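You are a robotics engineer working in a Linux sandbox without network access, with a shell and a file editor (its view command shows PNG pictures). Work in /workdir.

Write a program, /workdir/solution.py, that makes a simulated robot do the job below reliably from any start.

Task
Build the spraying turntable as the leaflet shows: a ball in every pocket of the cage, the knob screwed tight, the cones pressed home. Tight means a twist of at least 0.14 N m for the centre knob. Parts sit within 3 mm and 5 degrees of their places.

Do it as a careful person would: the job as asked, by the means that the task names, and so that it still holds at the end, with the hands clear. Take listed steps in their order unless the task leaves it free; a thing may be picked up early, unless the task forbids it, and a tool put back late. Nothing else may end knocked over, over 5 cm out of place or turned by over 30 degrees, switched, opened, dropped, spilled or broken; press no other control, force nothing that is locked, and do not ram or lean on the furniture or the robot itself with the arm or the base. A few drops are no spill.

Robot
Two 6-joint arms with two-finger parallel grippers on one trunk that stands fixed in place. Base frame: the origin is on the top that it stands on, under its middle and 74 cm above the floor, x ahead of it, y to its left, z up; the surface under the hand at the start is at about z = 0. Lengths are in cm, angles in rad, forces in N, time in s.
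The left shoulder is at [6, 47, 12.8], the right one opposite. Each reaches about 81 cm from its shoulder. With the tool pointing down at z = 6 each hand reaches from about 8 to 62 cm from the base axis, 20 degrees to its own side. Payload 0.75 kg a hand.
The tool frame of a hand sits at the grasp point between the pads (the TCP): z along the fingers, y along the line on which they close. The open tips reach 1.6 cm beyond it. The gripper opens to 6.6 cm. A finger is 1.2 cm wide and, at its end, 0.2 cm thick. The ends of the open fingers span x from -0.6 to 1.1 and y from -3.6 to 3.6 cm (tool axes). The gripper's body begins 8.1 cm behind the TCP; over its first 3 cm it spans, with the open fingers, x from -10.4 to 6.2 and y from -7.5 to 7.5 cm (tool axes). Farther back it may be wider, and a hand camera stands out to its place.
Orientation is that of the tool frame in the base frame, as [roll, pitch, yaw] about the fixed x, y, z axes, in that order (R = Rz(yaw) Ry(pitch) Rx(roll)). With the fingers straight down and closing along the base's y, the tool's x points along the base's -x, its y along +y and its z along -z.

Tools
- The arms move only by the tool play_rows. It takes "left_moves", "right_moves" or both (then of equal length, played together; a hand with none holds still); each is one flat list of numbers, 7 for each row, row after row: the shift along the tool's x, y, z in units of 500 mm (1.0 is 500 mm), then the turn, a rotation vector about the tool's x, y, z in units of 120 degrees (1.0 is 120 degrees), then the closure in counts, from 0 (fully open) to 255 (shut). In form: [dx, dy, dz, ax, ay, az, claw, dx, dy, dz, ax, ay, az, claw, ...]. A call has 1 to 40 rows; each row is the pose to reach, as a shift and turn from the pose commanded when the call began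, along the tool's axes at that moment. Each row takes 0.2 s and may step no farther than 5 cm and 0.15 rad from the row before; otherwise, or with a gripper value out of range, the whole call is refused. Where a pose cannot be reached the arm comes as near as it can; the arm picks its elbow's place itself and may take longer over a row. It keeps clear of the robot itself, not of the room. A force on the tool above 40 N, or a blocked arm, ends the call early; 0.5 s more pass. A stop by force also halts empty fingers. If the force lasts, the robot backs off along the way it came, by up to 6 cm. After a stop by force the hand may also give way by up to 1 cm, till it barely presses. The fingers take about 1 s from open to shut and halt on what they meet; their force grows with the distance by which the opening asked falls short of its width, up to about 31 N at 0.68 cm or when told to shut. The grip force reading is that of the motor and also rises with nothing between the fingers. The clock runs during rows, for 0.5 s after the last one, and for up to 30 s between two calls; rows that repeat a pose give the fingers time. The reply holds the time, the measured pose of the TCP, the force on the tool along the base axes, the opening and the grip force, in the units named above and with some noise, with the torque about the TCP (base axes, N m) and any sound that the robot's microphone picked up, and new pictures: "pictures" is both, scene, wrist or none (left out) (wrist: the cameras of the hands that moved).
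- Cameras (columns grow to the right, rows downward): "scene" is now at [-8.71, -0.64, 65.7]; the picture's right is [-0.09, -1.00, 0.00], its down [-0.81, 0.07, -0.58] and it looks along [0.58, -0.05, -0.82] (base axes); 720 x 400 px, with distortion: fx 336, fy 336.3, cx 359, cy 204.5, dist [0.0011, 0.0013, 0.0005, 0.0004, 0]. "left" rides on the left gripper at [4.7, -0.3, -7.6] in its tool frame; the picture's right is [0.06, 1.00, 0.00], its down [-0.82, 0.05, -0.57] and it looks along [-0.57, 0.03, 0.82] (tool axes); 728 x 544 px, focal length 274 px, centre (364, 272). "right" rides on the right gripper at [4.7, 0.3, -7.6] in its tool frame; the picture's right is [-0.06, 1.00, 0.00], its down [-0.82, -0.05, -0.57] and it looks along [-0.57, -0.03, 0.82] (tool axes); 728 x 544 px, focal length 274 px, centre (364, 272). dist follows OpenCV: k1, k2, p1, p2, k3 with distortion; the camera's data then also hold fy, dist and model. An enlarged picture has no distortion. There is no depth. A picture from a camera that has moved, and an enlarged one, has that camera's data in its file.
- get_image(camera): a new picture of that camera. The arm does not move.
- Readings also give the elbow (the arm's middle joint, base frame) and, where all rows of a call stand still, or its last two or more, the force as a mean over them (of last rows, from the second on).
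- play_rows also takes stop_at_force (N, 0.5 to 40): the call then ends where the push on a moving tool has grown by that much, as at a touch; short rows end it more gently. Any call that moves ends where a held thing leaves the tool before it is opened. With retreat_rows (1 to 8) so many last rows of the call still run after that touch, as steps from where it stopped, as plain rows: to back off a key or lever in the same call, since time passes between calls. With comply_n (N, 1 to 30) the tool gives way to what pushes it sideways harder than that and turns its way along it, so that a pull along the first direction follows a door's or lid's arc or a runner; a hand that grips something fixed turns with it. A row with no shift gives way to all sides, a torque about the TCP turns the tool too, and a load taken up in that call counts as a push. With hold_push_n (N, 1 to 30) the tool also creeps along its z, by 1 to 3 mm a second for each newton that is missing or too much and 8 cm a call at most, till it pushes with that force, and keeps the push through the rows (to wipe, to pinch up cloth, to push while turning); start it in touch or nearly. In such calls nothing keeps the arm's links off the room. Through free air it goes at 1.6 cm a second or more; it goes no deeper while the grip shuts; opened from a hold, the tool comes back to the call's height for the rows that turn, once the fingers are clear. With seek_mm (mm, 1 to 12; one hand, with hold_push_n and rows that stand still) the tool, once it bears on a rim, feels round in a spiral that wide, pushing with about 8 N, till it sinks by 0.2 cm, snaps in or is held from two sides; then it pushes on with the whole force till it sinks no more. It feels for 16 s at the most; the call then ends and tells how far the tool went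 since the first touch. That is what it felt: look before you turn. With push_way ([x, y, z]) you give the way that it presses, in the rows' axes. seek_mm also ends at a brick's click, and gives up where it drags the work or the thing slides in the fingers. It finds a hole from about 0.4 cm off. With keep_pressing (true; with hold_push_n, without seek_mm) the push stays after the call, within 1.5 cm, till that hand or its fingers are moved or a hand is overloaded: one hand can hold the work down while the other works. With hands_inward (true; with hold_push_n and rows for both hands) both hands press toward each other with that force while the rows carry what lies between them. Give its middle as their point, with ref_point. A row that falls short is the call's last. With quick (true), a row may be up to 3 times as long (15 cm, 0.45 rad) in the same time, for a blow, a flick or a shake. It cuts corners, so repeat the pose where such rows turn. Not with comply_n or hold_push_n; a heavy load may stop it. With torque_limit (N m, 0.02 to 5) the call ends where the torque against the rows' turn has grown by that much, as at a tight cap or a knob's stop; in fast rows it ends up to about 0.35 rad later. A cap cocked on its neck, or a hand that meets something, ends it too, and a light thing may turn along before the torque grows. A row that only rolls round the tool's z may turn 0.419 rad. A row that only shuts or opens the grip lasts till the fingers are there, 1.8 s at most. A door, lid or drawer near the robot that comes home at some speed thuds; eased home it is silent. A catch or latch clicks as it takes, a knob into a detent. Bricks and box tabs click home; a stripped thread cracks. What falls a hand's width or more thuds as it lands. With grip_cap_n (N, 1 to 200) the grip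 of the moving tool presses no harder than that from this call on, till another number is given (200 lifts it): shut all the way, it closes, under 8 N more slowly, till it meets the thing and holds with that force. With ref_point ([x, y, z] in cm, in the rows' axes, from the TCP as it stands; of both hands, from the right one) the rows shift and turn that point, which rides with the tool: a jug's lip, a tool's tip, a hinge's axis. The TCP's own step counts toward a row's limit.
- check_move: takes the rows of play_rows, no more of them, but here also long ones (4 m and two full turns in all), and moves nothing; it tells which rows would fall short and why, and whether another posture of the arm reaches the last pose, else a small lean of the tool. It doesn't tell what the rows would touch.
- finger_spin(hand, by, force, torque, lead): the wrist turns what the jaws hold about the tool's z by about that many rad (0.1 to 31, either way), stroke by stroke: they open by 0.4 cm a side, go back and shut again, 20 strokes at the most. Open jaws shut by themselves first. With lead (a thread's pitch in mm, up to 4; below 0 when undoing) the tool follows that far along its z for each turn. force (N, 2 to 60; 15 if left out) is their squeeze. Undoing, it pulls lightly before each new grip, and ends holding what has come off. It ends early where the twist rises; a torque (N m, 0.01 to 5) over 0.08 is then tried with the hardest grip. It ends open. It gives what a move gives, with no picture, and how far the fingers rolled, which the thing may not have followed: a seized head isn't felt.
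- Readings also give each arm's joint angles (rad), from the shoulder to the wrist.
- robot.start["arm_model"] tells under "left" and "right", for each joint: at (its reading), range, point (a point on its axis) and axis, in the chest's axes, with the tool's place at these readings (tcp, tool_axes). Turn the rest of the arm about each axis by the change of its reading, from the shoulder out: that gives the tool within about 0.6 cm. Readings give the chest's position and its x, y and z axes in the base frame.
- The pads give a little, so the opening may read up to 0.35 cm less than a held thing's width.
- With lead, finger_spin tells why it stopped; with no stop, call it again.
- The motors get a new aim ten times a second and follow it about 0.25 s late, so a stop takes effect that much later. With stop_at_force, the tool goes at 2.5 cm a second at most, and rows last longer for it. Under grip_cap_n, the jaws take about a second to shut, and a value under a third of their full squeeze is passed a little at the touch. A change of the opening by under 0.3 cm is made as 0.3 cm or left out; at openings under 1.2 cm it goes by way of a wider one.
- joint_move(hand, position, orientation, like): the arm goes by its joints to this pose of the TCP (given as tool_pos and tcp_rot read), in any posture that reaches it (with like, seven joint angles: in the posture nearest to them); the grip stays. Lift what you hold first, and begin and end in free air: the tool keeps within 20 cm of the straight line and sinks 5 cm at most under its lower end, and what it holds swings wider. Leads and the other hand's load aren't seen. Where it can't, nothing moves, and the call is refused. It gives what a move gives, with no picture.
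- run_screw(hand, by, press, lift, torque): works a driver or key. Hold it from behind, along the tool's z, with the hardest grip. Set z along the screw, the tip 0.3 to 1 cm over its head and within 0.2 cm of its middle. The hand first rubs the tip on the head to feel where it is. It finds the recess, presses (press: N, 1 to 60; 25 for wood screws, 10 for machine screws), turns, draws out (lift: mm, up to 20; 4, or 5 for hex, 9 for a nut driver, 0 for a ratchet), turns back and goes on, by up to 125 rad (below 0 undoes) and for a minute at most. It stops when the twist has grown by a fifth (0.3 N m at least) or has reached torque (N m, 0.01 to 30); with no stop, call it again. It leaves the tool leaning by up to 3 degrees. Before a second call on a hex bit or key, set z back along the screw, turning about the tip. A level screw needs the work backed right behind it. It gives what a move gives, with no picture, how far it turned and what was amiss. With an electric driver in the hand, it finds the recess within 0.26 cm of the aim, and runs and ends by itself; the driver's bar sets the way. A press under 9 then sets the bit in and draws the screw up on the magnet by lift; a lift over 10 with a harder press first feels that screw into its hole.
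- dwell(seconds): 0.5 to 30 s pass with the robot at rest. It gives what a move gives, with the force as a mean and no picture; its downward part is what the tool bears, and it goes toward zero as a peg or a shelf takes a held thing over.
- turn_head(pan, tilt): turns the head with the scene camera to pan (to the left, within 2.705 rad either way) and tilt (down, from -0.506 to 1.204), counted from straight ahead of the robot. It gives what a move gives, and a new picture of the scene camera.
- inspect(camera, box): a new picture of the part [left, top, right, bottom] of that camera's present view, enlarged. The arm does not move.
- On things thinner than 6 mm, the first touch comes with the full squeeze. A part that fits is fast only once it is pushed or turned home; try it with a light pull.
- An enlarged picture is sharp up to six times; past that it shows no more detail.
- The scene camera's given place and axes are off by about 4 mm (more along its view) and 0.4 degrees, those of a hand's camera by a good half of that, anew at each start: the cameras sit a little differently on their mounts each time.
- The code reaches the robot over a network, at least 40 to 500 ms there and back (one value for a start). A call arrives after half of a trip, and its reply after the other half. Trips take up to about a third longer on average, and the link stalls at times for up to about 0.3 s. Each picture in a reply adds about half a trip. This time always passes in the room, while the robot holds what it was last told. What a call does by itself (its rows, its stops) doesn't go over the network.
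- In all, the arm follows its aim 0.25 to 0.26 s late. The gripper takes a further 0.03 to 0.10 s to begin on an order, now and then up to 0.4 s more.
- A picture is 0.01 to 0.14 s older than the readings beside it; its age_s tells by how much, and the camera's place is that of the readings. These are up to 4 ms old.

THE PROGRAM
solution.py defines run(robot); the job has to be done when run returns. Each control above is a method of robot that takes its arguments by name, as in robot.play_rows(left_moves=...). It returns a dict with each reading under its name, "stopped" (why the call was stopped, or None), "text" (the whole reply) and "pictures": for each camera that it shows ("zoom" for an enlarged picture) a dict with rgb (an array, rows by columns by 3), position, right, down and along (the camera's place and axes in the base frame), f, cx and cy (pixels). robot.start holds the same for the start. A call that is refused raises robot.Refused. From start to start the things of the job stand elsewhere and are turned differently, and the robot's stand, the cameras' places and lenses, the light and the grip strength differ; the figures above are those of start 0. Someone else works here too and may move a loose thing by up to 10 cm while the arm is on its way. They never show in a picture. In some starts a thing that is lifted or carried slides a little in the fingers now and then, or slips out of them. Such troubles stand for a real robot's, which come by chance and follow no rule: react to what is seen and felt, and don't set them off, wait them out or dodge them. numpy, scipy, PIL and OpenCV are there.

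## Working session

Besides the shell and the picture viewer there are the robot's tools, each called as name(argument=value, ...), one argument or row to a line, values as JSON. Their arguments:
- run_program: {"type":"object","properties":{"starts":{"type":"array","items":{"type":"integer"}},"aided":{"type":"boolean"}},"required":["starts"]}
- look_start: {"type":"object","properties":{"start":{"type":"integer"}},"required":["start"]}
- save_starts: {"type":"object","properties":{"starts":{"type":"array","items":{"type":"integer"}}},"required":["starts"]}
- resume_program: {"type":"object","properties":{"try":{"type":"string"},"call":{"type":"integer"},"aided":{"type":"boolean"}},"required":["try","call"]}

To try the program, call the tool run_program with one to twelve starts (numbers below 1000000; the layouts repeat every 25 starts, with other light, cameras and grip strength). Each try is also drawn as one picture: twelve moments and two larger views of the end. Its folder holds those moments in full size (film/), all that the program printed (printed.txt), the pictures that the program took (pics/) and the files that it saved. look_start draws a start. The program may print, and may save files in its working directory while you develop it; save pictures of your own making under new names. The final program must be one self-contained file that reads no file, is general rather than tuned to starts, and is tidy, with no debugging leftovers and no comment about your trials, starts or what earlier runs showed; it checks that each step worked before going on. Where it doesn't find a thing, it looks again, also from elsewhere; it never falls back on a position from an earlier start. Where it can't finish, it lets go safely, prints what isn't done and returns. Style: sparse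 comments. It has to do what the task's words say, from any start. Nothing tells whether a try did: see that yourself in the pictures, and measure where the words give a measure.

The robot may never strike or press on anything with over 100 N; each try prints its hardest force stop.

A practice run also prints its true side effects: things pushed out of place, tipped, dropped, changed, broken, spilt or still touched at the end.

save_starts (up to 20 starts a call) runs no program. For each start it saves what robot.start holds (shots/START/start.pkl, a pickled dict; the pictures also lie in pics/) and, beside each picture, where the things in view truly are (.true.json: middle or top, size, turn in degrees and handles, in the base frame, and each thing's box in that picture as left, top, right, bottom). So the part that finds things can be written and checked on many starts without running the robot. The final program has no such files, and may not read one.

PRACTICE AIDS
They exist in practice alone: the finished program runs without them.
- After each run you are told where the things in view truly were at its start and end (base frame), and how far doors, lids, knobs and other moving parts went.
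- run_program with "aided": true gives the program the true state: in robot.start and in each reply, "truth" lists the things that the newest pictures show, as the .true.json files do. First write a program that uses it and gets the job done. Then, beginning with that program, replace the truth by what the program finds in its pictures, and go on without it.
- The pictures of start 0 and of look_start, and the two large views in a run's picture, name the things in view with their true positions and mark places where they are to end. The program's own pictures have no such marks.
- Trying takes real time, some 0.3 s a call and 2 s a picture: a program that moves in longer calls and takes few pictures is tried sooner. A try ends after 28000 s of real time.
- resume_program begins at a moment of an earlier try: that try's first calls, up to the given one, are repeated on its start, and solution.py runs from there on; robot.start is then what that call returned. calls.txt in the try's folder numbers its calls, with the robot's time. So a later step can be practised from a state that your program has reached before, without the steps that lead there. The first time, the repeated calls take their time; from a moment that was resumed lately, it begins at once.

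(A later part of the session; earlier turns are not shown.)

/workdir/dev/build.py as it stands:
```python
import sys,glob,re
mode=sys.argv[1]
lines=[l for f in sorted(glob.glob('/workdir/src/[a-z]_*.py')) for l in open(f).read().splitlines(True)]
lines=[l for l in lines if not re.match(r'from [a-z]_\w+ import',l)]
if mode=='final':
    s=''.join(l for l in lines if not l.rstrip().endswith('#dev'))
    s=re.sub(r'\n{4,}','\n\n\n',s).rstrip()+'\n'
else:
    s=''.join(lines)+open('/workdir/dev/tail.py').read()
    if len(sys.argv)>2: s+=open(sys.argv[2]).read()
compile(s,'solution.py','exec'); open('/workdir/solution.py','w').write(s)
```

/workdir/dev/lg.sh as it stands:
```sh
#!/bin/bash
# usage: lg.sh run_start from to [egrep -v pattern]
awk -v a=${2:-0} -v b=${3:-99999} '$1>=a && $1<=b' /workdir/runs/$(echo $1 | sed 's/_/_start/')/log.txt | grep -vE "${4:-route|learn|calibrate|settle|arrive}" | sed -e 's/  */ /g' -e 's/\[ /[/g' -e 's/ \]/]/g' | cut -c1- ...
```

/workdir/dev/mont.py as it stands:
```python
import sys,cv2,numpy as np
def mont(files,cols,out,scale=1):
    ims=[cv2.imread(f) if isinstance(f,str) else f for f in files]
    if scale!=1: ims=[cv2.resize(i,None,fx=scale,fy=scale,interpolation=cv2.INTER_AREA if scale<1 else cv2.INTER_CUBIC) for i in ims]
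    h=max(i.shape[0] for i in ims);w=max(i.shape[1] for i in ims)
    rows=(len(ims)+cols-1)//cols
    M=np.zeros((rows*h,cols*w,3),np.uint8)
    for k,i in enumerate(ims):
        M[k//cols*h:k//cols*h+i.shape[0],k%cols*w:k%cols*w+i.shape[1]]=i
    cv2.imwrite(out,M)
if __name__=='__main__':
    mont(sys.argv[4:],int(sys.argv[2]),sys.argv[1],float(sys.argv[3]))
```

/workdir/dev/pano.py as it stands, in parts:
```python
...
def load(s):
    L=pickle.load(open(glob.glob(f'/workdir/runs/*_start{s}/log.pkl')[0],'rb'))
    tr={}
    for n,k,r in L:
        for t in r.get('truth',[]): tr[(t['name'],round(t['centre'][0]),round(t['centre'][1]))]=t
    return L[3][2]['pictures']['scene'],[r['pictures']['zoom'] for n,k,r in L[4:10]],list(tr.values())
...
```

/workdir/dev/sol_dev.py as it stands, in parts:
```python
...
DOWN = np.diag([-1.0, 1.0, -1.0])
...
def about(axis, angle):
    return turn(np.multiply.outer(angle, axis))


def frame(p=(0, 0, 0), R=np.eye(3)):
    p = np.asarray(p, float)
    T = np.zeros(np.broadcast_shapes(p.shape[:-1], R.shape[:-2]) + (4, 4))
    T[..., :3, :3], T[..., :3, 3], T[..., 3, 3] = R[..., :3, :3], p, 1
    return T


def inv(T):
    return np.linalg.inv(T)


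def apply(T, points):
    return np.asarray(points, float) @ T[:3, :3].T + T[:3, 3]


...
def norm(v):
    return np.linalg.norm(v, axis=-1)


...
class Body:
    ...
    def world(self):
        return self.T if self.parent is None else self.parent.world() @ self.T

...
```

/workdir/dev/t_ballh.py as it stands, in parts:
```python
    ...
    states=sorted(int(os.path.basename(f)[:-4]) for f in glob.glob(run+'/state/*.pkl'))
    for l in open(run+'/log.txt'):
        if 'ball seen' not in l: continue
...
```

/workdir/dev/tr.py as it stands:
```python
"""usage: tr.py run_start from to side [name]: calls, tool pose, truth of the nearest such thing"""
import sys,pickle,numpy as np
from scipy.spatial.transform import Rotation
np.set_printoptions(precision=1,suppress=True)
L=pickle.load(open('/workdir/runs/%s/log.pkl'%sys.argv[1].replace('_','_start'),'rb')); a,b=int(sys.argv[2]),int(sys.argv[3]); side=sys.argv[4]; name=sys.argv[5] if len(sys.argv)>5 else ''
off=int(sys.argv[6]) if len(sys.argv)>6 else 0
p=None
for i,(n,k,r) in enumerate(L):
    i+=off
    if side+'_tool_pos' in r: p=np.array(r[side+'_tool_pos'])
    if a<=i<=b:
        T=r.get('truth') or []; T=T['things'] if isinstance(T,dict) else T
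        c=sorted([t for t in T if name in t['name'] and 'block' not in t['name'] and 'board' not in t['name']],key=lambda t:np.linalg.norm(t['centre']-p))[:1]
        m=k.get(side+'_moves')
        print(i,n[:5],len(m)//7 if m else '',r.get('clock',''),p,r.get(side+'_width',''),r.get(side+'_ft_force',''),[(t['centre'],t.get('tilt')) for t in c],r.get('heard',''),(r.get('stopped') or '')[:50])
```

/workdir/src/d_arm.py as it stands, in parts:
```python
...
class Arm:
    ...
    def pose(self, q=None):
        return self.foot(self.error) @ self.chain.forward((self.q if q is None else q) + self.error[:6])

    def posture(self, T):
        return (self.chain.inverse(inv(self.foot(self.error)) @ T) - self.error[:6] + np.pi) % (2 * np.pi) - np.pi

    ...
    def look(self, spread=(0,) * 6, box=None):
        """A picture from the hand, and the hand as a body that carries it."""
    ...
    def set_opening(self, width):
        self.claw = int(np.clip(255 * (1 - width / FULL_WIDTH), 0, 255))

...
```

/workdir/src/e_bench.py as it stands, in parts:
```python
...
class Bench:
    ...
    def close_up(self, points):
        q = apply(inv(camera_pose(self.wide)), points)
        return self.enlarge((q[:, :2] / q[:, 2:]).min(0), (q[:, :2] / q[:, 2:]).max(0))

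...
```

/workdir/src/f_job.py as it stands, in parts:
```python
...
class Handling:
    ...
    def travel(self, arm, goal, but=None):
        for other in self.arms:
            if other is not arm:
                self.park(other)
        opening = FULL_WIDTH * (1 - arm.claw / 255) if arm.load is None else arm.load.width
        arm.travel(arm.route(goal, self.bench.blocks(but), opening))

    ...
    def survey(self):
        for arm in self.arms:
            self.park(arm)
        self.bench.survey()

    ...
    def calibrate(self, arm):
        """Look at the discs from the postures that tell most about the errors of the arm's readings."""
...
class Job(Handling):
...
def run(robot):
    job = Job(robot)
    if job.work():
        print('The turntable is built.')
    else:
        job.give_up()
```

View /workdir/runs/031_start24/film.png

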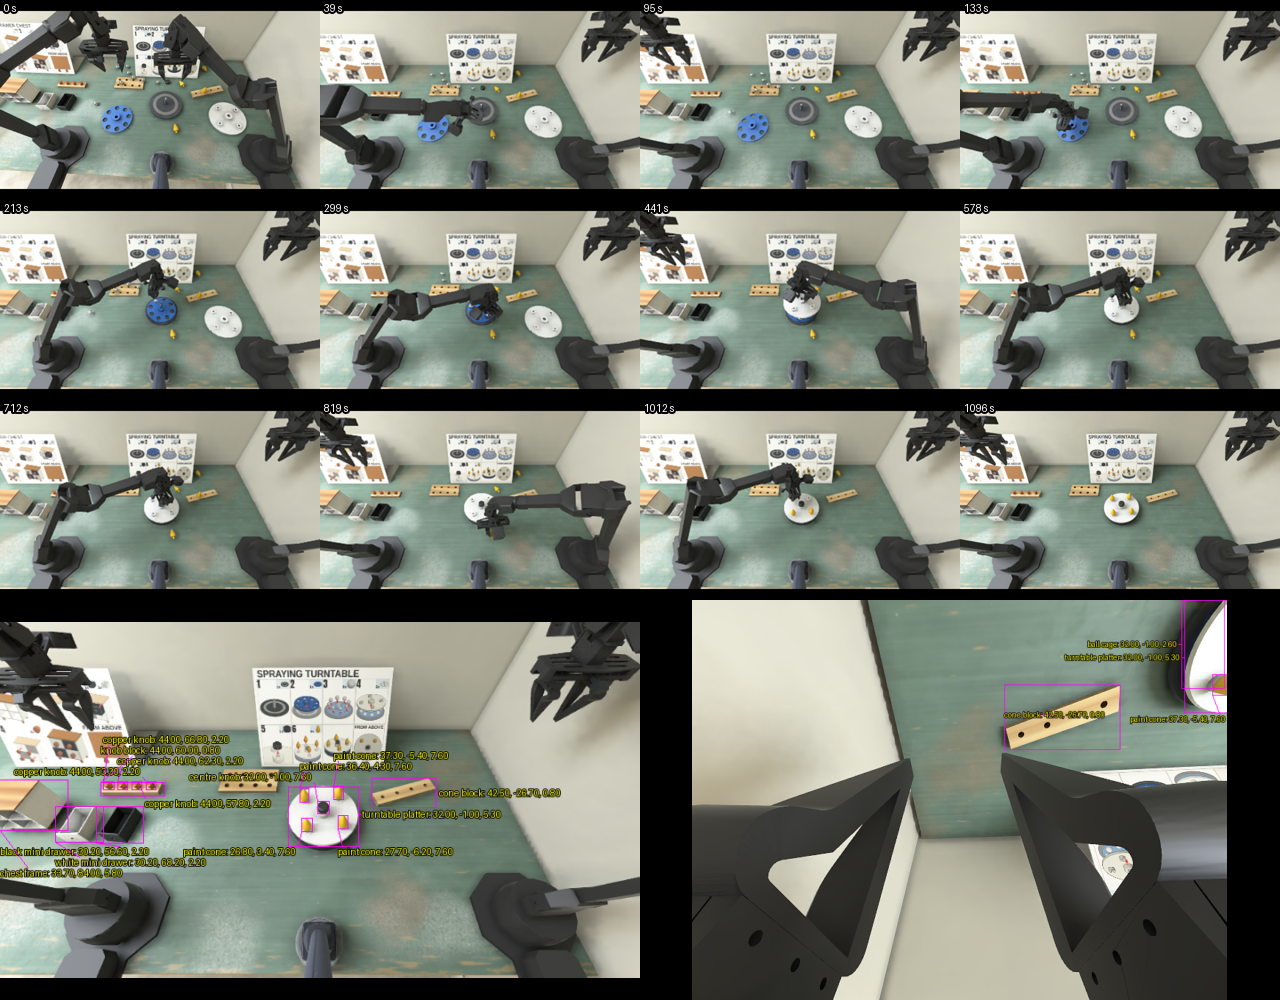

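```bash
cd /workdir && W=170 dev/lg.sh 031_15 58 100 "route|learn|calibrate"; python3 dev/tr.py 031_15 62 78 left cage; echo;  W=170 dev/lg.sh 031_24 38 50 "learn|calibrate"; python3 dev/tr.py 031_24 40 50 left cage; W=170 dev/lg.sh 031_24 258 280 "learn|calibrate|settle"; python3 dev/tr.py 031_24 262 266 left "centre knob"
```

```text
59 arrive right [0.08 -2.25 -1.44 1.51 -4.78 3.13] [-1. 1. -1. -1. -1. 1.] [0. 17.29 8.79 36.36 29.66 0.] None [0. -0.93 -0.7 -0.13 -0.1 0.]
61 arrive right [1.78 6. 0.4 -2.39 0.23 4.54] [-1. -1. 1. 1. 1. -1.] [0. 18.12 9.42 35.88 31.07 0.] None [0. -0.44 -0.45 0.16 0.11 0.]
63 arrive right [0.75 -7.12 -5.06 -4.02 -4.54 -4.88] [1. 1. -1. -1. 1. -1.] [0. 17.15 9.32 35. 31.14 0.] None [0. -0.52 -0.38 0.13 0.17 0.]
65 arrive right [1.29 0.16 -3.84 -4.73 3.08 4.65] [1. 1. -1. -1. -1. -1.] [0. 18.39 10.31 33.89 29.19 0.] None [0. -0.93 -0.71 -0.14 -0.1 0.]
66 ===== the cage on the base clock 98.40 real 84.04
66 plan cage 0.74 left [30.17 21.13 0.] lean 0.00 False
67 arrive right [-3.74 2.32 -1.49 5.07 3.37 -4.95] [-1. -1. -1. 1. 1. -1.] [0. 18.35 11.42 35.31 28.43 0.] None [0. -0.61 -0.56 -0.01 -0. 0.]
68 arrive left [-0.24 -1.55 -0.05 1.36 3.53 -0.54] [1. 1. 1. -0.73 -1. -1.] [0. 18.45 14.52 30.15 27.62 -0.] None [0. -0.71 -0.53 -0.01 0.01 0.]
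69 cage seen 0.84 [0.02 -0.05 -0.05] [-0. 0. 1.] [0. 0. 1.]
72 grip 3.77 [0.04 -0.05 2.78]
73 SETBACK the left arm stopped in row 6 (left hand): the held thing left the tool; the commanded pose is now the measured one 
73 ===== round clock 112.90 real 93.37
77 arrive left [11.04 12.19 -2.03 -9.7 4.05 8.67] [-1. -1. -1. -0.99 1. 1.] [0. 18.6 14.53 30.13 27.68 -0.] None [0. -0.6 -0.57 -0.01 0. -0.]
85 disc cage 0.34 [29.24 20.66 1.4]
85 disc base 0.86 [31.85 -0.77 0.]
85 disc cage 0.90 [30.2 21.18 0.]
85 disc platter 0.91 [23.55 -28.98 0.]
86 watch 0.88 [0.11 0.02 0. 0. 0. 0.]
86 survey [31.86 -0.77 0.] {'cage': array([[30.2 , 21.18, 0.]]), 'platter': array([[23.55, -28.98, 0.]]), 'ball': array([[51.2 , 11.15, 1.25], [46.21, 11.03, 1.25], [46.7
86 ===== the cage on the base clock 122.70 real 107.91
86 plan cage 6.73 left [30.2 21.18 0.] lean 0.00 False
87 arrive left [1.99 -1.98 2.75 -0.51 -2.01 0.15] [1. 1. 1. -1. -1. -1.] [0. 18.6 14.53 30.13 27.68 -0.] None [0. -0.71 -0.52 -0.01 0.01 -0.]
88 cage seen 0.82 [0. -0.05 -0.03] [-0. 0. 1.] [0. 0. 1.]
91 grip 3.9 [-0.04 -0.07 2.76]
92 carry 0.00 0 [-0. 0. -1.]
93 arrive left [-2.95 -2.71 8.72 0.65 -8.1 5.4] [1. 1. -1. -0.37 1. 1.] [0. 18.79 14.29 30.14 27.64 -0.] cage [0. -1.09 -0.59 -0.01 0.01 -0.]
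94 settle [-1.44 -0.4 1.58] [2.6 -3.51 1.18 0.13 1.02 -3.56]
95 watch 0.41 [0.02 0.04 0. 0. 0. 0.]
96 aim [0. 0.69 0.45 0.73] hand [-0.36 0.59 -0.72 0.2 0.18 0.09] stack [-0.07 -0. 0.13 0.01 -0. 0.] grip [-1.12 0.13 -1.72 -0.1 -0.31 0.27]
97 settle [-0.34 -0.01 0.76] [0.67 -0.87 -3.46 -0.3 4.26 -4.53]
98 settle [0.19 0.01 0.18] [-0.69 -2.09 3.22 0.93 -3.2 -1.09]
98 hover [-0. 0.36 -3.36]
99 enter 0.55 [0.25 -0.78 4.31] [-1.6 3.5 -1.3]
100 enter 0.90 [0.46 -0.84 7.65] [-4.6 9.6 -1.6]
62 get_i   [35.6 49.9 32.4]   [([30.2, 20.9, 1.2], 0)]  
63 play_  93.0 [35.6 49.9 32.5] 6.6 [1.9, 0.5, -1.1] [([30.2, 20.9, 1.2], 0)]  
64 get_i   [35.6 49.9 32.5]   [([30.2, 20.9, 1.2], 0)]  
65 play_  98.4 [35.6 49.9 32.5] 6.6 [1.8, -0.8, -0.3] [([30.2, 20.9, 1.2], 0)]  
66 get_i   [35.6 49.9 32.5]   [([30.2, 20.9, 1.2], 0)]  
67 play_  102.7 [35.6 49.9 32.5] 6.6 [1.8, -0.4, -0.7] [([30.2, 20.9, 1.2], 0)]  
68 play_ 14 106.0 [30.5 21.1  8.2] 5.59 [0.8, -0.9, 2.7] [([30.2, 20.9, 1.2], 0)]  
69 get_i   [30.5 21.1  8.2]   [([30.2, 20.9, 1.2], 0)]  
70 play_ 4 107.6 [30.4 21.   4. ] 5.59 [0.5, -1.4, 2.6] [([30.2, 20.9, 1.2], 0)]  
71 play_ 3 108.8 [30.5 21.1  2.7] 5.59 [-0.3, -0.9, 3.3] [([30.2, 20.9, 1.2], 0)]  
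72 play_ 1 110.4 [30.5 21.1  2.6] 3.77 [-3.0, 2.1, 4.7] [([30.2, 20.9, 1.2], 0)]  
73 play_ 6 112.9 [30.5 21.2  6.3] 0.0 [-2.0, 2.3, -1.0] [([30.2, 20.9, 1.2], 0)]  stopped in row 6 (left hand): the held thing left 
74 play_ 2 113.9 [30.6 21.1  6.8] 0.0 [0.9, -1.6, -3.2] [([30.2, 20.9, 1.2], 0)]  
75 play_ 1 115.7 [30.6 21.1  6.8] 1.2 [-1.6, 1.7, 0.1] [([30.2, 20.9, 1.2], 0)]  
76 play_ 6 117.5 [30.7 21.  11. ] 1.2 [0.2, -0.4, -3.5] [([30.2, 20.9, 1.2], 0)]  
77 play_ 14 120.8 [35.6 49.9 32.2] 1.2 [2.1, -0.2, -3.6] [([30.2, 20.9, 1.2], 0)]  
78 joint  121.6 [35.9 49.9 32. ] 1.2 [-1.1, -0.3, 3.7] [([30.2, 20.9, 1.2], 0)]  

38 arrive right [-4.21 6.16 -0.21 3.12 -6.9 -5.85] [1. -1. 1. -1. -1. -1.] [0. 19.5 11.56 36.18 22.32 0.] None [0. -0.46 -0.39 -0.15 0.16 0.]
39 route right [25.7 -3.6 12.66] 0.00 [1.31 0.2 1.76 -0.54 0.81 -0.47]
40 arrive right [-1.12 -3.81 7.27 0.14 -12.89 7.2] [1. 1. -1. -1. -1. 1.] [0. 18.59 11.6 35.11 19.59 0.] None [0. -0.95 -0.71 -0.14 -0.11 0.]
41 ===== the cage on the base clock 89.80 real 56.20
41 plan cage 0.76 left [21.39 25.65 0.] lean 0.00 False
41 route right [36. -45. 34.] 0.00 [0.08 -0.14 1.35 -0.03 1.9 0.11]
42 arrive right [4.4 9.36 -13.02 1.49 4.28 5.14] [-1. -1. -1. 1. 1. 1.] [0. 19.5 9.34 35.07 22.91 0.] None [0. -0.6 -0.58 -0.01 -0.01 -0.]
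42 route left [21.39 25.65 8.3] 0.00 [0.92 -0.15 2.25 0.01 1.08 -0.94]
43 arrive left [11.23 5.66 10.14 -1.81 -10.3 17.06] [1. -1. 1. 1. -1. -1.] [0. 16.74 13.31 36.95 28.71 -0.] None [0. -0.53 -0.51 0. 0.01 0.]
44 cage seen 0.84 [-0.01 -0.03 0.03] [0. 0. 1.] [0. 0. 1.]
47 SETBACK the left arm stopped in row 1 (left hand): the force on the tool passed its limit at 40 N (the readings are from after the stop); the commanded pose is now the
47 ===== round clock 104.70 real 63.91
50 route left [36. 50. 32.] 0.00 [-0.09 -0.12 1.4 0. 1.9 -0.07]
40 play_  89.8 [36.4 49.6 31.7] 6.59 [-1.3, -0.3, -0.7] [([21.8, 25.4, 1.2], 0)]  
41 get_i   [36.4 49.6 31.7]   [([21.8, 25.4, 1.2], 0)]  
42 play_  95.2 [36.4 49.6 31.7] 6.59 [-0.8, -0.6, -0.2] [([21.8, 25.4, 1.2], 0)]  
43 play_ 16 99.3 [22.3 26.   8.6] 5.6 [4.9, -6.5, -0.7] [([21.8, 25.4, 1.2], 0)]  
44 get_i   [22.3 26.   8.6]   [([21.8, 25.4, 1.2], 0)]  
45 play_ 5 102.0 [21.7 26.   3.7] 5.6 [0.9, 0.5, 2.4] [([21.8, 25.4, 1.2], 0)]  
46 play_ 3 103.5 [22.1 26.   2.6] 5.6 [1.2, -1.6, 4.0] [([21.8, 25.4, 1.2], 0)]  
47 play_ 1 104.7 [22.1 25.9  2.5] 4.24 [0.7, -1.1, -0.4] [([21.9, 25.3, 1.2], 0)]  stopped in row 1 (left hand): the force on the too
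48 play_ 2 106.5 [22.1 26.   2.6] 3.91 [-3.0, 3.0, 0.4] [([21.9, 25.3, 1.2], 0)]  
49 play_ 1 108.3 [22.1 26.   2.6] 5.11 [-1.0, 1.6, -0.4] [([21.9, 25.3, 1.2], 0)]  
50 play_ 10 111.2 [22.1 26.1 10.7] 5.11 [-0.2, 0.7, -5.1] [([21.9, 25.3, 1.2], 0)]  
261 disc platter 0.94 [31.59 -0.75 3.9]
262 watch 0.87 [-0.08 -0.12 0. 0. 0. 0.01]
262 seat knob 0 0.09 [-0.01 -0.24 9.49] 0.9713768 194.69064
262 seat cone 0 0.00 [0. 0. 0.] 0.97512054 197.76846
262 seat cone 1 0.00 [0. 0. 0.] 0.9754553 189.91904
262 seat cone 2 0.00 [0. 0. 0.] 0.9685871 195.05325
262 seat cone 3 0.00 [0. 0. 0.] 0.97101116 198.06223
262 survey [31.61 -0.75 3.9] {'ball': array([], dtype=float64), 'knob': array([[49.14, -1.81, 0.]]), 'cone': array([[14.38, -6.86, 1.3], [45.43, -12.17, 1.3], [65.04, -26
262 ===== the knob screwed tight clock 470.70 real 346.59
262 relay inf 0.99
262 plan knob 0.99 right [49.14 -1.81 0.] lean 0.30 [16. 8. 0.]
262 route right [48. -2.11 7.32] 0.00 [0.89 0.85 0.79 -0.2 1.23 0.69]
263 arrive right [1.55 7.26 -29.45 -4.76 12.2 4.44] [1. 1. -1. -1. -1. 1.] [0. 16.78 15.21 35.69 19.76 0.] None [0. -1.23 -0.7 -0.07 -0.1 -0.]
264 knob seen 0.08 [2.08 -0.39 0.] [0. 0. 1.] [0. 0. 1.]
264 SETBACK the knob is not where it was 
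264 ===== round clock 482.60 real 350.03
265 route right [36. -45. 34.] 0.00 [0.08 -0.14 1.35 -0.03 1.9 0.11]
266 arrive right [0.58 2.61 -9.61 5.11 11.22 4.26] [-1. -1. 1. 1. 1. -1.] [0. 15.73 17.49 36.39 16.99 0.] None [0. -0.61 -0.58 -0.01 -0.01 0.]
273 disc platter 0.94 [31.59 -0.75 3.9]
274 watch 0.87 [-0.08 -0.12 0. 0. 0. 0.01]
274 seat knob 0 0.09 [-0.17 -0. 9.39] 0.9731434 195.18448
274 seat cone 0 0.00 [0. 0. 0.] 0.97446316 197.73175
274 seat cone 1 0.00 [0. 0. 0.] 0.9760634 189.6012
274 seat cone 2 0.00 [0. 0. 0.] 0.96809626 195.10674
274 seat cone 3 0.00 [0. 0. 0.] 0.97171307 197.8587
274 survey [31.61 -0.75 3.9] {'ball': array([], dtype=float64), 'knob': array([[48.87, 4.75, 0.]]), 'cone': array([[14.38, -6.86, 1.3], [45.42, -12.16, 1.3], [65.04, -26.
274 ===== the knob screwed tight clock 491.20 real 361.57
274 relay inf 0.99
274 plan knob 0.99 left [48.87 4.75 0.] lean 0.30 [16. 8. 0.]
274 route left [48.56 5.89 7.32] 0.00 [0.7 0.78 0.9 0.19 1.25 -0.63]
275 arrive left [-10.53 1.42 -16.99 2.99 7.84 -5.36] [1. 1. -1. 1. -1. -1.] [0. 15.42 10.82 36.05 26.51 -0.] None [0. -1.18 -0.67 0.07 -0.08 -0.]
276 knob seen 0.91 [-0.01 0.02 -0.07] [0. 0. 1.] [0. 0. 1.]
262 inspe   [35.9 49.6 32.2]   [([49.6, -2.0, 0.9], 0)]  
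263 play_  482.6 [35.9 49.6 32.2] 3.65 [1.4, -0.7, 0.0] [([49.3, 4.0, 0.9], 0)]  
264 get_i   [35.9 49.6 32.2]   [([49.3, 4.5, 0.9], 0)]  
265 play_  485.4 [35.9 49.6 32.2] 3.65 [0.9, -0.5, 0.2] [([49.3, 4.5, 0.9], 0)]  
266 play_  489.8 [35.9 49.6 32.2] 3.65 [1.2, 0.9, -0.1] [([49.3, 4.5, 0.9], 0)]  
```

```bash
cd /workdir && cat > dev/sumr.py <<'E'
"""usage: sumr.py NNN: notable things in the logs of a batch"""
import sys,glob,re,numpy as np
def nums(s): return [float(x) for x in re.findall(r'-?\d+\.?\d*(?:e-?\d+)?',s)]
for d in sorted(glob.glob('/workdir/runs/%s*'%sys.argv[1])):
    L=open(d+'/log.txt').read().splitlines(); print('==',d.split('/')[-1],L[-1])
    ent=0; tw=[]; run=[]; pr=[]
    for i,l in enumerate(L):
        w=l.split(); n=w[0]; l=re.sub(r' +',' ',l)
        if w[1]=='aim':
            sh,hand,stack,grip=[np.array(nums(x)) for x in re.findall(r'\[(.*?)\]',l)]
            if abs(grip[:3]).max()>2.5 or abs(grip[3:]).max()>3 or abs(stack[:3]).max()>1.5 or abs(hand[:3]).max()>2.5 or sh[2]<0.3 and len(sh)>3: print('  ',l[:200])
        elif w[1]=='SETBACK': print('  ',l[:150])
        elif w[1]=='search': print('  ',l[:100])
        elif w[1]=='plan' and float(w[3])>8: print('  ',l[:110])
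        elif w[1]=='carry' and float(w[2])>8: print('  ',l[:110])
        elif w[1]=='come' and float(w[3])>8: print('  ',l[:110])
        elif w[1]=='route' and float(re.findall(r'\] (\S+) \[',l)[0])>25: print('  ',l[:110])
        elif w[1]=='twist': tw.append(w[3])
        elif w[1]=='running': run.append(w[2])
        elif w[1]=='press' and 'snap' in l: pr.append(w[2])
        elif w[1]=='ball' and w[2]=='down' and abs(np.array(nums(l)[1:])).max()>2.5: print('  ',l)
        elif w[1]=='ball' and w[2]=='seen' and (float(w[3])<0.47 or abs(np.array(nums(l)[3:])).max()>0.7): print('  ',l)
        elif w[2:3]==['seen'] and w[1]!='ball' and (float(w[3])<0.6 or abs(np.array(nums(l)[2:5])).max()>0.7): print('  ',l)
        elif w[1]=='grip' and abs(nums(l)[3])>0.3: print('  ',l)
    print('   aims',sum(l.split()[1]=='aim' for l in L),'running',' '.join(run),'| twist',' '.join(tw),'| snaps',' '.join(pr))
    print('   last seats',[ (l.split()[4], nums(l)[5]) for l in L if l.split()[1]=='seat'][-5:])
E
python3 dev/sumr.py 031
```

```text
== 031_start15 637 end real 971.60
   35 SETBACK the left hand does not see the discs where the head does 
   73 SETBACK the left arm stopped in row 6 (left hand): the held thing left the tool; the commanded pose is now the measured one 
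   276 knob seen 0.49 [ 0.28 -0.25 -0.02] [0. 0. 1.] [0. 0. 1.]
   586 cone seen 1.00 [-0.91 -0.39 -0.11] [ 0.5 -0.87 0. ] [ 0.5 -0.87 0. ]
   604 aim [0.53 0.41 0.52 0.47 0.24 0.25 0.47 0.98 1. 0.67] hand [-0.27 0.37 -0.82 0. -0.15 0.12] stack [-0.06 -0.16 0.1 0.17 -0.07 0.05] grip [ 0.22 0.04 -0.27 0.32 -4.1 -0.39]
   aims 23 running 0.07 0.02 0.03 0.00 0.01 0.02 | twist 0.07 0.14 0.10 0.17 0.19 0.18 0.19 0.19 0.23 0.23 0.27 0.25 | snaps 12 15 12 18
   last seats [('0.97', -0.37), ('0.98', -0.27), ('1.00', 0.08), ('1.00', -0.59), ('0.97', -0.9)]
== 031_start2 500 end real 750.10
   157 aim [0.44 0.24 0.96] hand [-0.88 0.56 -0.02 0.14 0.14 0.09] stack [ 0.15 -0.23 -0. -0. -0.02 -0.53] grip [ 3.16 -0.06 -3.97 -0. 0. -0. ]
   175 ball down [-0.59 2.27 -8.99]
   177 plan ball 13.28 left [38.88 25.57 1.25] lean 0.00 False
   183 carry 17.16 0 [ 0.35 -0.58 -0.73]
   186 aim [0.23 0.26 0.89] hand [ 0.99 0.19 -0.23 -0.07 -0.1 -0.07] stack [-0.31 0.47 -0.04 -0.04 -0.03 -0.58] grip [ 2.89 -0.04 -0.09 -0. -0. -0. ]
   191 ball down [ -3.04 4.74 -20.43]
   462 cone seen 1.00 [ 0.66 -0.84 -0.02] [0.86 0.51 0. ] [0.87 0.5 0. ]
   aims 15 running 0.03 0.04 0.04 0.07 0.02 0.01 | twist 0.16 0.20 0.20 0.20 0.21 0.24 0.26 0.21 0.28 0.29 | snaps 18 9 15 18
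   last seats [('1.00', 0.0), ('1.00', 0.14), ('1.00', -0.41), ('1.00', -1.39), ('1.00', -0.69)]
== 031_start21 525 end real 771.34
   455 grip 2.43 [-1.36 -0.33 1.92]
   459 aim [0.68 0.85 0.72 0.68 0.86 0.88 1. 0.86] hand [ 0.57 -0.35 -0.48 0.04 -0.39 -0.09] stack [-0.02 0.22 0.18 -0.15 0.01 -0.03] grip [ 0.45 0.05 0.4 -0.06 -3.19 -0.12]
   aims 15 running 0.04 0.04 -0.02 0.02 0.01 0.08 | twist 0.01 0.09 0.13 0.16 0.20 0.20 0.22 0.28 0.23 0.26 0.31 | snaps 10 15 15 12
   last seats [('0.99', -0.48), ('1.00', -0.28), ('0.96', -1.27), ('1.00', -0.84), ('1.00', -0.18)]
== 031_start24 603 end real 1068.82
   47 SETBACK the left arm stopped in row 1 (left hand): the force on the tool passed its limit at 40 N (the readings are from after the stop); the comma
   108 ball down [-1.34 1.21 -3.04]
   135 ball down [-0.95 1.33 -2.72]
   139 ball seen 0.4594334 0.43 [-0.5 -0.03 0. ]
   178 carry 9.26 1 [-0. -0. -1.]
   211 carry 12.48 0 [ 0.24 -0.04 -0.97]
   218 ball down [-0.32 2.04 -5.61]
   264 knob seen 0.08 [ 2.08 -0.39 0. ] [0. 0. 1.] [0. 0. 1.]
   264 SETBACK the knob is not where it was 
   443 plan cone 8.19 right [14.38 -6.86 1.3 ] lean 1.27 False
   497 cone seen 1.00 [ 0.74 1.7 -0.06] [ 0.86 -0.5 0. ] [ 0.87 -0.5 0. ]
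   559 plan cone 18.86 right [ 65.03 -26.96 1.3 ] lean 0.90 False
   aims 18 running 0.04 0.02 0.04 0.01 0.05 0.06 | twist 0.10 0.19 0.13 0.17 0.24 0.21 0.24 0.25 0.27 0.23 0.29 0.36 | snaps 18 15 15 12
   last seats [('0.99', -0.34), ('1.00', -1.19), ('1.00', -0.81), ('1.00', 0.97), ('1.00', 0.09)]
== 031_start6 566 end real 822.41
   51 SETBACK the right hand does not see the discs where the head does 
   114 ball down [-1.71 0.28 -3.57]
   153 aim [0.53 0.5 0.98] hand [-0.36 0.21 0.23 -0.05 0.11 -0.09] stack [ 0.01 0.03 -0.03 -0.08 -0.01 -0.13] grip [-2.52 -0.09 0.21 -0. -0. -0. ]
   166 aim [0.54 0.33 0.89] hand [-0.35 0.03 -0.36 -0.14 0.16 0. ] stack [ 0.03 -0.04 0.01 -0.02 -0.08 -0.93] grip [ 2.56 -0.03 -0.57 0. 0. 0. ]
   459 cone seen 0.99 [-0.95 -0.63 -0.11] [ 0.49 -0.87 0. ] [ 0.5 -0.87 0. ]
   aims 18 running 0.07 0.05 0.05 0.05 0.05 0.02 | twist 0.17 0.19 0.16 0.14 0.25 0.16 0.25 0.24 0.28 0.29 0.30 | snaps 12 18 18 12
   last seats [('0.98', -0.41), ('1.00', 0.09), ('1.00', -0.89), ('1.00', -1.19), ('1.00', -0.07)]
== 031_start9 509 end real 762.95
   117 aim [0.42 0.56 0.89] hand [-0.54 -0.9 -1.05 0.06 0.19 -0.14] stack [ 0.21 -0.04 -0.36 -0.08 -0.01 -0.06] grip [ 3.16 0.21 -1.31 0. -0. 0. ]
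   171 carry 8.09 1 [ 0.06 -0.24 -0.97]
   174 aim [0.43 0.73 0.75] hand [ 2.54 0.52 0.21 0.03 0.31 -0.19] stack [-0.17 0.06 0.06 0.01 -0.12 -0.09] grip [ 0.05 0.14 -0.46 0. 0. 0. ]
   aims 15 running 0.02 -0.01 -0.03 0.04 0.04 0.05 | twist 0.12 0.11 0.15 0.21 0.19 0.25 0.20 0.27 0.26 0.24 0.25 0.25 0.08 0.26 0.28 | snaps 15 12 15 15
   last seats [('0.97', -0.64), ('0.98', 0.93), ('1.00', 0.19), ('1.00', -0.5), ('0.99', -0.84)]
```

```bash
cd /workdir && W=190 dev/lg.sh 031_2 163 194 "learn|calibrate|watch"; python3 dev/tr.py 031_2 168 194 right "steel ball" | cut -c1-140
```

```text
163 arrive left [0.78 -0.85 -0.38 2.38 1.61 -0.35] [-1. -1. 1. -1. -1. -1.] [0. 16.71 15.75 33.29 25.4 -0.] None [0. -0.96 -0.57 -0.01 0.01 0.]
164 ball seen 0.5105664 0.17 [-0.41 -0.35 0.]
167 grip 2.33 [0.05 0.01 1.05]
168 carry 6.94 0 [-0. -0.48 -0.88]
168 route left [29. -16.35 5.65] 2.16 [1.17 1.02 0.57 0.17 1.13 -0.47]
169 arrive left [-3.38 -1.74 5.15 -1.31 1.33 -2.36] [1. 1. 1. 1. -1. -1.] [0. 16.79 15.81 33.22 25.44 -0.] ball [0. -1.34 -0.77 0.06 -0.17 0.]
171 aim [0.78 0.51 0.98] hand [-2.04 1.36 0.4 -0.06 0.16 -0.24] stack [0. -0.02 -0.07 -0.03 0.01 1.33] grip [-2.41 -0.02 -1.1 0. 0. -0.]
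173 settle [-1.28 1.54 -2.2] [-0.08 3.58 -3.26 1.96 12.27 8.92]
174 settle [-0.52 1.04 -2.38] [-0.07 3.85 -2.21 -0.13 6.87 17.]
175 ball down [-0.59 2.27 -8.99]
177 ===== ball clock 256.10 real 187.50
177 plan ball 13.28 left [38.88 25.57 1.25] lean 0.00 False
177 route left [38.88 25.57 7.8] 0.38 [0.59 0.22 1.8 -0.04 1.14 -0.48]
178 arrive left [3.64 4.28 3.75 -1.01 -0.05 1.65] [-1. -1. 1. -1. -1. -1.] [0. 16.79 15.81 33.22 25.44 -0.] None [0. -0.78 -0.54 -0.01 0.01 0.]
179 ball seen 0.52535367 0.50 [-0.07 -0.43 0.]
182 grip 2.33 [-0.04 0.05 0.96]
183 carry 17.16 0 [0.35 -0.58 -0.73]
183 route left [33.59 -16.88 5.43] 0.77 [1.2 0.9 0.91 -0.24 0.63 -2.86]
184 arrive left [-1.47 1.81 2.91 0.02 -3.69 1.4] [1. 1. -1. -1. -1. -1.] [0. 16.47 15.34 33.24 25.44 -0.] ball [0. -1.39 -0.85 -0.06 -0.25 0.]
186 aim [0.23 0.26 0.89] hand [0.99 0.19 -0.23 -0.07 -0.1 -0.07] stack [-0.31 0.47 -0.04 -0.04 -0.03 -0.58] grip [2.89 -0.04 -0.09 -0. -0. -0.]
188 settle [-2.73 6.36 -13.09] [0.65 5.83 12.71 6.93 23.36 18.76]
189 settle [-2.91 5.86 -13.04] [1.38 5.09 16.61 2.24 15.5 21.96]
190 settle [-3.11 5.24 -13.19] [1.12 6.49 15.15 6.9 13.33 12.91]
191 ball down [-3.04 4.74 -20.43]
193 ===== round clock 281.90 real 213.65
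194 route left [36. 50. 32.] 0.00 [-0.09 -0.15 1.43 -0.04 1.89 -0.1]
168 play_  242.9 [ 35.7 -44.8  34.4] 3.63 [2.1, 0.5, 0.1] [([37.7, -14.1, 2.7], 11)]  
169 play_  247.1 [ 35.7 -44.8  34.4] 3.63 [1.7, -0.6, 1.6] [([28.7, -17.0, 5.1], 31)]  
170 inspe   [ 35.7 -44.8  34.4]   [([28.7, -17.0, 5.1], 31)]  
171 get_i   [ 35.7 -44.8  34.4]   [([28.7, -17.0, 5.1], 31)]  
172 play_  249.2 [ 35.7 -44.8  34.4] 3.63 [1.6, -0.2, 0.2] [([28.9, -16.7, 4.0], 32)]  
173 play_  250.4 [ 35.7 -44.8  34.4] 3.63 [2.5, 0.8, 0.4] [([28.9, -16.6, 4.0], 32)]  
174 play_  251.5 [ 35.7 -44.8  34.4] 3.63 [1.0, 0.7, -0.1] [([28.9, -16.6, 4.0], 32)]  
175 play_  252.7 [ 35.7 -44.8  34.4] 3.63 [1.6, -0.9, 0.2] [([28.9, -16.7, 4.0], 32)]  
176 play_  254.1 [ 35.7 -44.8  34.4] 3.63 [1.3, -0.1, -0.5] [([28.8, -16.6, 2.7], 37)]  
177 play_  256.1 [ 35.7 -44.8  34.4] 3.63 [1.3, -0.6, -0.1] [([28.8, -16.6, 2.7], 37)]  
178 play_  259.7 [ 35.7 -44.8  34.4] 3.63 [1.7, 0.9, 0.3] [([28.8, -16.6, 2.7], 37)]  
179 get_i   [ 35.7 -44.8  34.4]   [([28.8, -16.6, 2.7], 37)]  
180 play_  261.5 [ 35.6 -44.8  34.4] 3.63 [0.8, -0.4, 0.4] [([28.8, -16.6, 2.7], 37)]  
181 play_  262.6 [ 35.6 -44.8  34.4] 3.63 [1.8, 0.5, -0.4] [([28.8, -16.6, 2.7], 37)]  
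182 play_  263.8 [ 35.6 -44.8  34.4] 3.63 [0.7, 0.9, 0.2] [([28.8, -16.6, 2.7], 37)]  
183 play_  265.4 [ 35.7 -44.8  34.5] 3.63 [0.6, 1.0, 1.3] [([28.8, -16.6, 2.7], 37)]  
184 play_  271.2 [ 35.6 -44.8  34.5] 3.63 [-0.2, 0.6, -0.3] [([33.9, -17.4, 5.2], 44)]  
185 inspe   [ 35.6 -44.8  34.5]   [([33.9, -17.4, 5.2], 44)]  
186 get_i   [ 35.6 -44.8  34.5]   [([33.9, -17.5, 5.2], 44)]  
187 play_  273.1 [ 35.6 -44.8  34.5] 3.63 [0.2, -0.4, -1.1] [([34.0, -17.8, 5.1], 46)]  
188 play_  274.5 [ 35.6 -44.8  34.5] 3.63 [-0.4, -0.7, -1.0] [([34.0, -17.8, 5.1], 46)]  
189 play_  275.6 [ 35.6 -44.8  34.5] 3.63 [0.2, 1.1, -0.4] [([34.0, -17.7, 5.1], 46)]  
190 play_  276.9 [ 35.6 -44.8  34.5] 3.63 [-0.2, 0.2, 0.5] [([34.0, -17.7, 5.1], 46)]  
191 play_  278.7 [ 35.6 -44.8  34.5] 3.63 [-0.4, 0.3, -1.8] [([34.0, -17.6, 5.1], 46)]  
192 play_  279.7 [ 35.6 -44.8  34.5] 3.63 [-0.2, 0.2, -0.2] [([33.8, -17.2, 2.7], 80)]  
193 play_  281.9 [ 35.6 -44.8  34.5] 3.63 [-0.7, -0.1, -1.1] [([33.8, -17.1, 2.7], 80)]  
194 play_  283.2 [ 35.6 -44.8  34.5] 3.63 [-0.7, 0.0, 0.1] [([33.8, -17.1, 2.7], 80)]  
```

```bash
cd /workdir && ls runs/031_start2/seen | grep -E "^(171|186)"; python3 dev/mont.py dev/m1.png 2 0.9 runs/031_start2/seen/171_*aim.jpg runs/031_start2/seen/186_*aim.jpg; python3 dev/tr.py 031_2 169 176 left "steel ball" | cut -c1-140;  python3 dev/tr.py 031_2 184 192 left "steel ball" | cut -c1-140
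```

```text
171_1_aim.jpg
171_2_aim.jpg
186_4_aim.jpg
186_5_aim.jpg
169 play_ 18 247.1 [ 28.9 -16.1   5.2] 2.33 [-1.2, 4.8, 1.1] [([28.7, -17.0, 5.1], 31)]  
170 inspe   [ 28.9 -16.1   5.2]   [([28.7, -17.0, 5.1], 31)]  
171 get_i   [ 28.9 -16.1   5.2]   [([28.7, -17.0, 5.1], 31)]  
172 play_ 5 249.2 [ 29.1 -15.8   4.2] 2.33 [9.1, -23.0, -0.8] [([28.9, -16.7, 4.0], 32)]  
173 play_ 3 250.4 [ 29.1 -15.8   4.2] 2.33 [2.0, -5.0, -1.1] [([28.9, -16.6, 4.0], 32)]  
174 play_ 3 251.5 [ 29.  -15.8   4.2] 2.33 [6.0, -12.6, 5.5] [([28.9, -16.6, 4.0], 32)]  
175 play_ 3 252.7 [ 29.  -15.9   4.2] 2.33 [0.7, 0.0, 5.9] [([28.9, -16.7, 4.0], 32)]  
176 play_ 1 254.1 [ 28.9 -15.8   4.1] 3.63 [-4.4, 9.6, -1.2] [([28.8, -16.6, 2.7], 37)]  
184 play_ 26 271.2 [ 33.5 -16.7   5.2] 2.33 [-5.5, 13.6, 0.0] [([33.9, -17.4, 5.2], 44)]  
185 inspe   [ 33.5 -16.7   5.2]   [([33.9, -17.4, 5.2], 44)]  
186 get_i   [ 33.5 -16.7   5.2]   [([33.9, -17.5, 5.2], 44)]  
187 play_ 4 273.1 [ 33.6 -17.    5.1] 2.33 [6.9, -16.3, 8.5] [([34.0, -17.8, 5.1], 46)]  
188 play_ 4 274.5 [ 33.6 -17.    5.1] 2.33 [3.6, -5.8, 3.8] [([34.0, -17.8, 5.1], 46)]  
189 play_ 3 275.6 [ 33.7 -17.    5.1] 2.33 [6.6, -11.9, 5.8] [([34.0, -17.7, 5.1], 46)]  
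190 play_ 3 276.9 [ 33.7 -16.9   5.1] 2.33 [11.4, -25.4, 8.4] [([34.0, -17.7, 5.1], 46)]  
191 play_ 6 278.7 [ 33.7 -16.9   5.2] 2.33 [10.9, -24.8, 17.6] [([34.0, -17.6, 5.1], 46)]  
192 play_ 1 279.7 [ 33.1 -17.2   5.2] 3.59 [7.9, -19.9, 16.3] [([33.8, -17.2, 2.7], 80)]  
```

View /workdir/dev/m1.png

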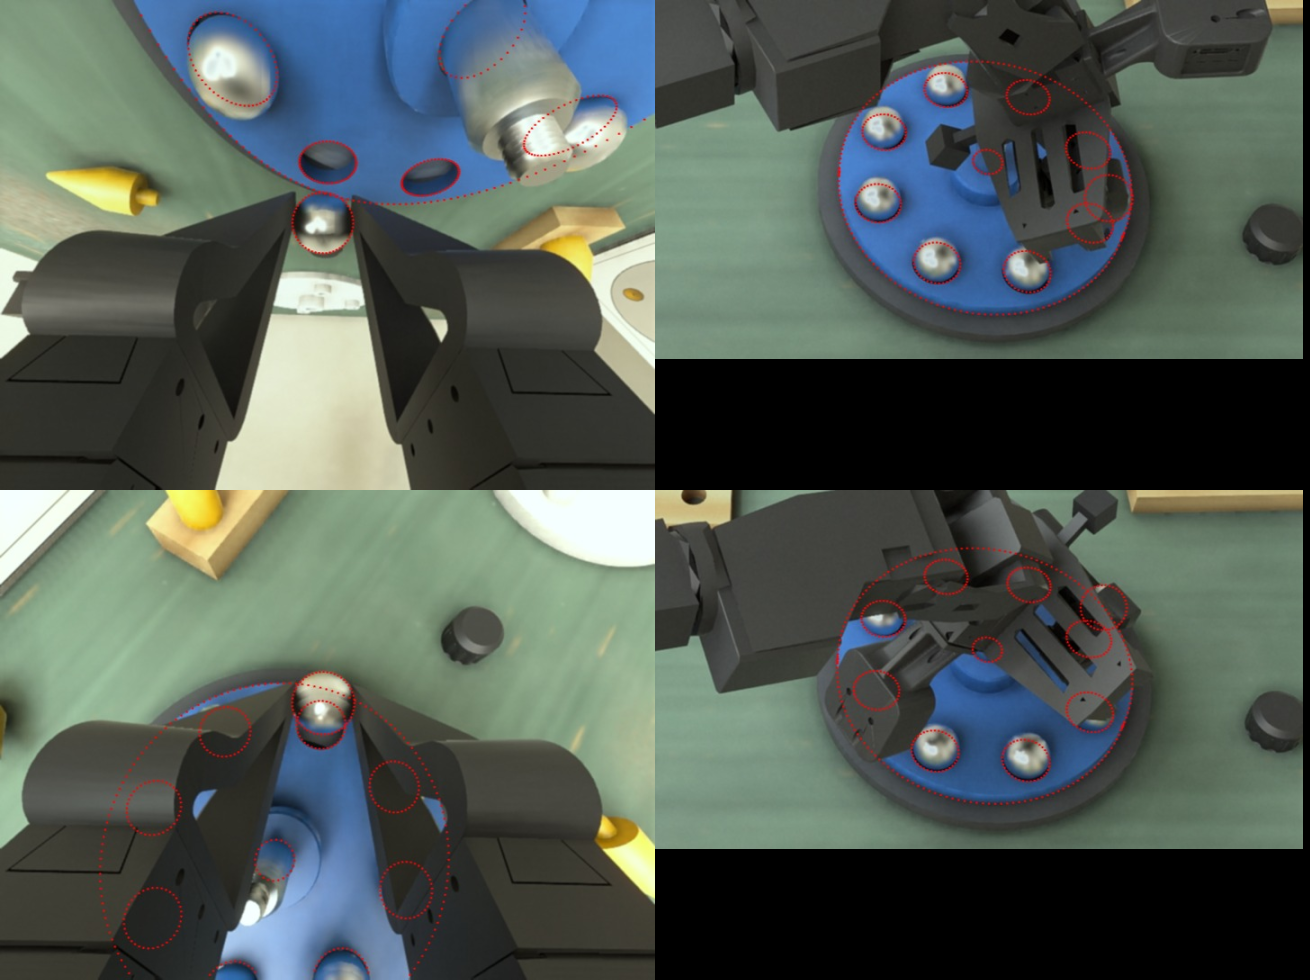

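```bash
cd /workdir && cat > dev/x1.py <<'E'
def _trial(robot):
    job=Job(robot); job.survey(); b=job.bench; arm=job.arms[0]; job.calibrate(arm)
    out=[]
    for opening in (2.4,5.6):
        arm.set_opening(opening)
        for k,(yaw,lean) in enumerate([(0,0),(0,1.0),(0,-0.7),(1.57,0),(-1.57,0),(0.0,0.0)]):
            pass
    for opening,R in [(2.4,about(X,-1.1)@about(Z,a)@DOWN) for a in (-1.57,0,1.57)]+[(5.6,about(X,-1.1)@about(Z,a)@DOWN) for a in (1.57,0)]+[(2.4,about(Y,-0.75)@about(Z,a)@DOWN) for a in (0,1.57)]:
        arm.set_opening(opening); T=frame([26,2,26],R)
        if np.isnan(arm.posture(T)).any(): continue
        job.travel(arm,T)
        v=b.close_up(apply(arm.pose(),np.array([[x,y,z] for x in (-9,7) for y in (-7,7) for z in (2,-15)])))
        out.append((v.rgb.astype(np.uint8),v.f,v.c,v.body.world(),arm.pose(),float(arm.width),arm.look()[0].rgb.astype(np.uint8)))
    _pickle.dump(out,open('hand.pkl','wb'))
E
python3 dev/build.py dev dev/x1.py
```

```text
(no output)
```

run_program(
  starts=[9],
)

```text
start 9: the program ran to its end; ended at 62 s after 46 calls; force stops 0; side effects: none; picture: runs/032_start9/film.png
truly, at the start (base frame, cm): ball cage middle [26.2, 29.6, 1.2], turned -81.0 degrees; turntable platter middle [20.3, -28.3, 1.4], turned -177.0 degrees; steel ball middle [38.6, 17.6, 1.3], turned 179.0 degrees; steel ball middle [50.6, 25.1, 2.5], turned -53.0 degrees; steel ball middle [60.5, 27.7, 1.3], turned 155.0 degrees; steel ball middle [47.5, 8.6, 1.3], turned -115.0 degrees; steel ball middle [46.1, 2.1, 1.3], turned -126.0 degrees; steel ball middle [16.3, 10.2, 1.3], turned -165.0 degrees; steel ball middle [44.4, 36.5, 1.3], turned 144.0 degrees; steel ball middle [55.2, 33.0, 1.3],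 turned -117.0 degrees; centre knob middle [40.4, -14.4, 0.9], turned 107.0 degrees; paint cone middle [39.5, -29.9, 1.3], turned -118.0 degrees; paint cone middle [47.2, -9.2, 1.3], turned -36.0 degrees; paint cone middle [61.9, -37.2, 1.3], turned 110.0 degrees; paint cone middle [63.0, -29.1, 1.1], turned -140.0 degrees; turntable base middle [32.0, -1.0, 3.8], turned -90.0 degrees
truly, at the end (base frame, cm): ball cage middle [26.2, 29.6, 1.2], turned -81.0 degrees; turntable platter middle [20.3, -28.3, 1.4], turned -177.0 degrees; steel ball middle [50.6, 25.1, 2.5], turned -53.0 degrees; steel ball middle [60.5, 27.7, 1.3], turned 155.0 degrees; steel ball middle [47.5, 8.6, 1.3], turned -115.0 degrees; steel ball middle [46.1, 2.1, 1.3], turned -126.0 degrees; steel ball middle [16.3, 10.2, 1.3], turned -165.0 degrees; steel ball middle [44.4, 36.5, 1.3], turned 144.0 degrees; steel ball middle [55.2, 33.0, 1.3], turned -117.0 degrees; centre knob middle [40.4, -14.4, 0.9], turned 107.0 degrees; paint cone middle [39.5, -29.9, 1.3], turned -118.0 degrees; paint cone middle [47.2, -9.2, 1.3], turned -36.0 degrees; paint cone middle [61.9, -37.2, 1.3], turned 110.0 degrees; paint cone middle [63.0, -29.1, 1.1], turned -140.0 degrees; turntable base middle [32.0, -1.0, 3.8], turned -90.0 degrees; ball board middle [47.5, 23.0, 0.6], turned -90.0 degrees
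```

```bash
cd /workdir && cat > dev/t_hand.py <<'E'
import sys,pickle,numpy as np,cv2
sys.path.insert(0,'/workdir/src'); sys.path.insert(0,'/workdir/dev')
from mont import mont
D=pickle.load(open('runs/032_start9/hand.pkl','rb')); ims=[]
for rgb,f,c,C,T,w,_ in D:
    im=np.clip((rgb[...,::-1]/255.)**0.6*255,0,255).astype(np.uint8).copy(); M=np.linalg.inv(C)@T
    def pr(p):
        q=M[:3,:3]@np.array(p,float)+M[:3,3]; return tuple(int(v*16) for v in q[:2]/q[2]*f+c)
    look=M[:3,:3].T@(M[:3,3]/np.linalg.norm(M[:3,3])); ax=int(abs(look[0])>abs(look[1]))
    # grid in the plane facing the camera
    def P(a,z): return [0,a,z] if ax else [a,-np.sign(look[1])*(w/2+1),z]
    for a in range(-8,9,2): cv2.line(im,pr(P(a,2)),pr(P(a,-14)),(0,0,255) if a==0 else (0,255,255) if a>0 else (255,255,0),1,cv2.LINE_AA,4)
    for z in range(2,-15,-2): cv2.line(im,pr(P(-8,z)),pr(P(8,z)),(0,0,255) if z in(0,-8) else (0,255,255),1,cv2.LINE_AA,4)
    cv2.putText(im,'w%.1f look %s %s'%(w,np.round(look,2),'yz' if ax else 'xz'),(5,20),0,0.6,(255,0,255),2); ims.append(im)
mont(ims,2,'dev/m1.png',1.2); print(len(ims))
E
python3 dev/t_hand.py
```

```text
7
```

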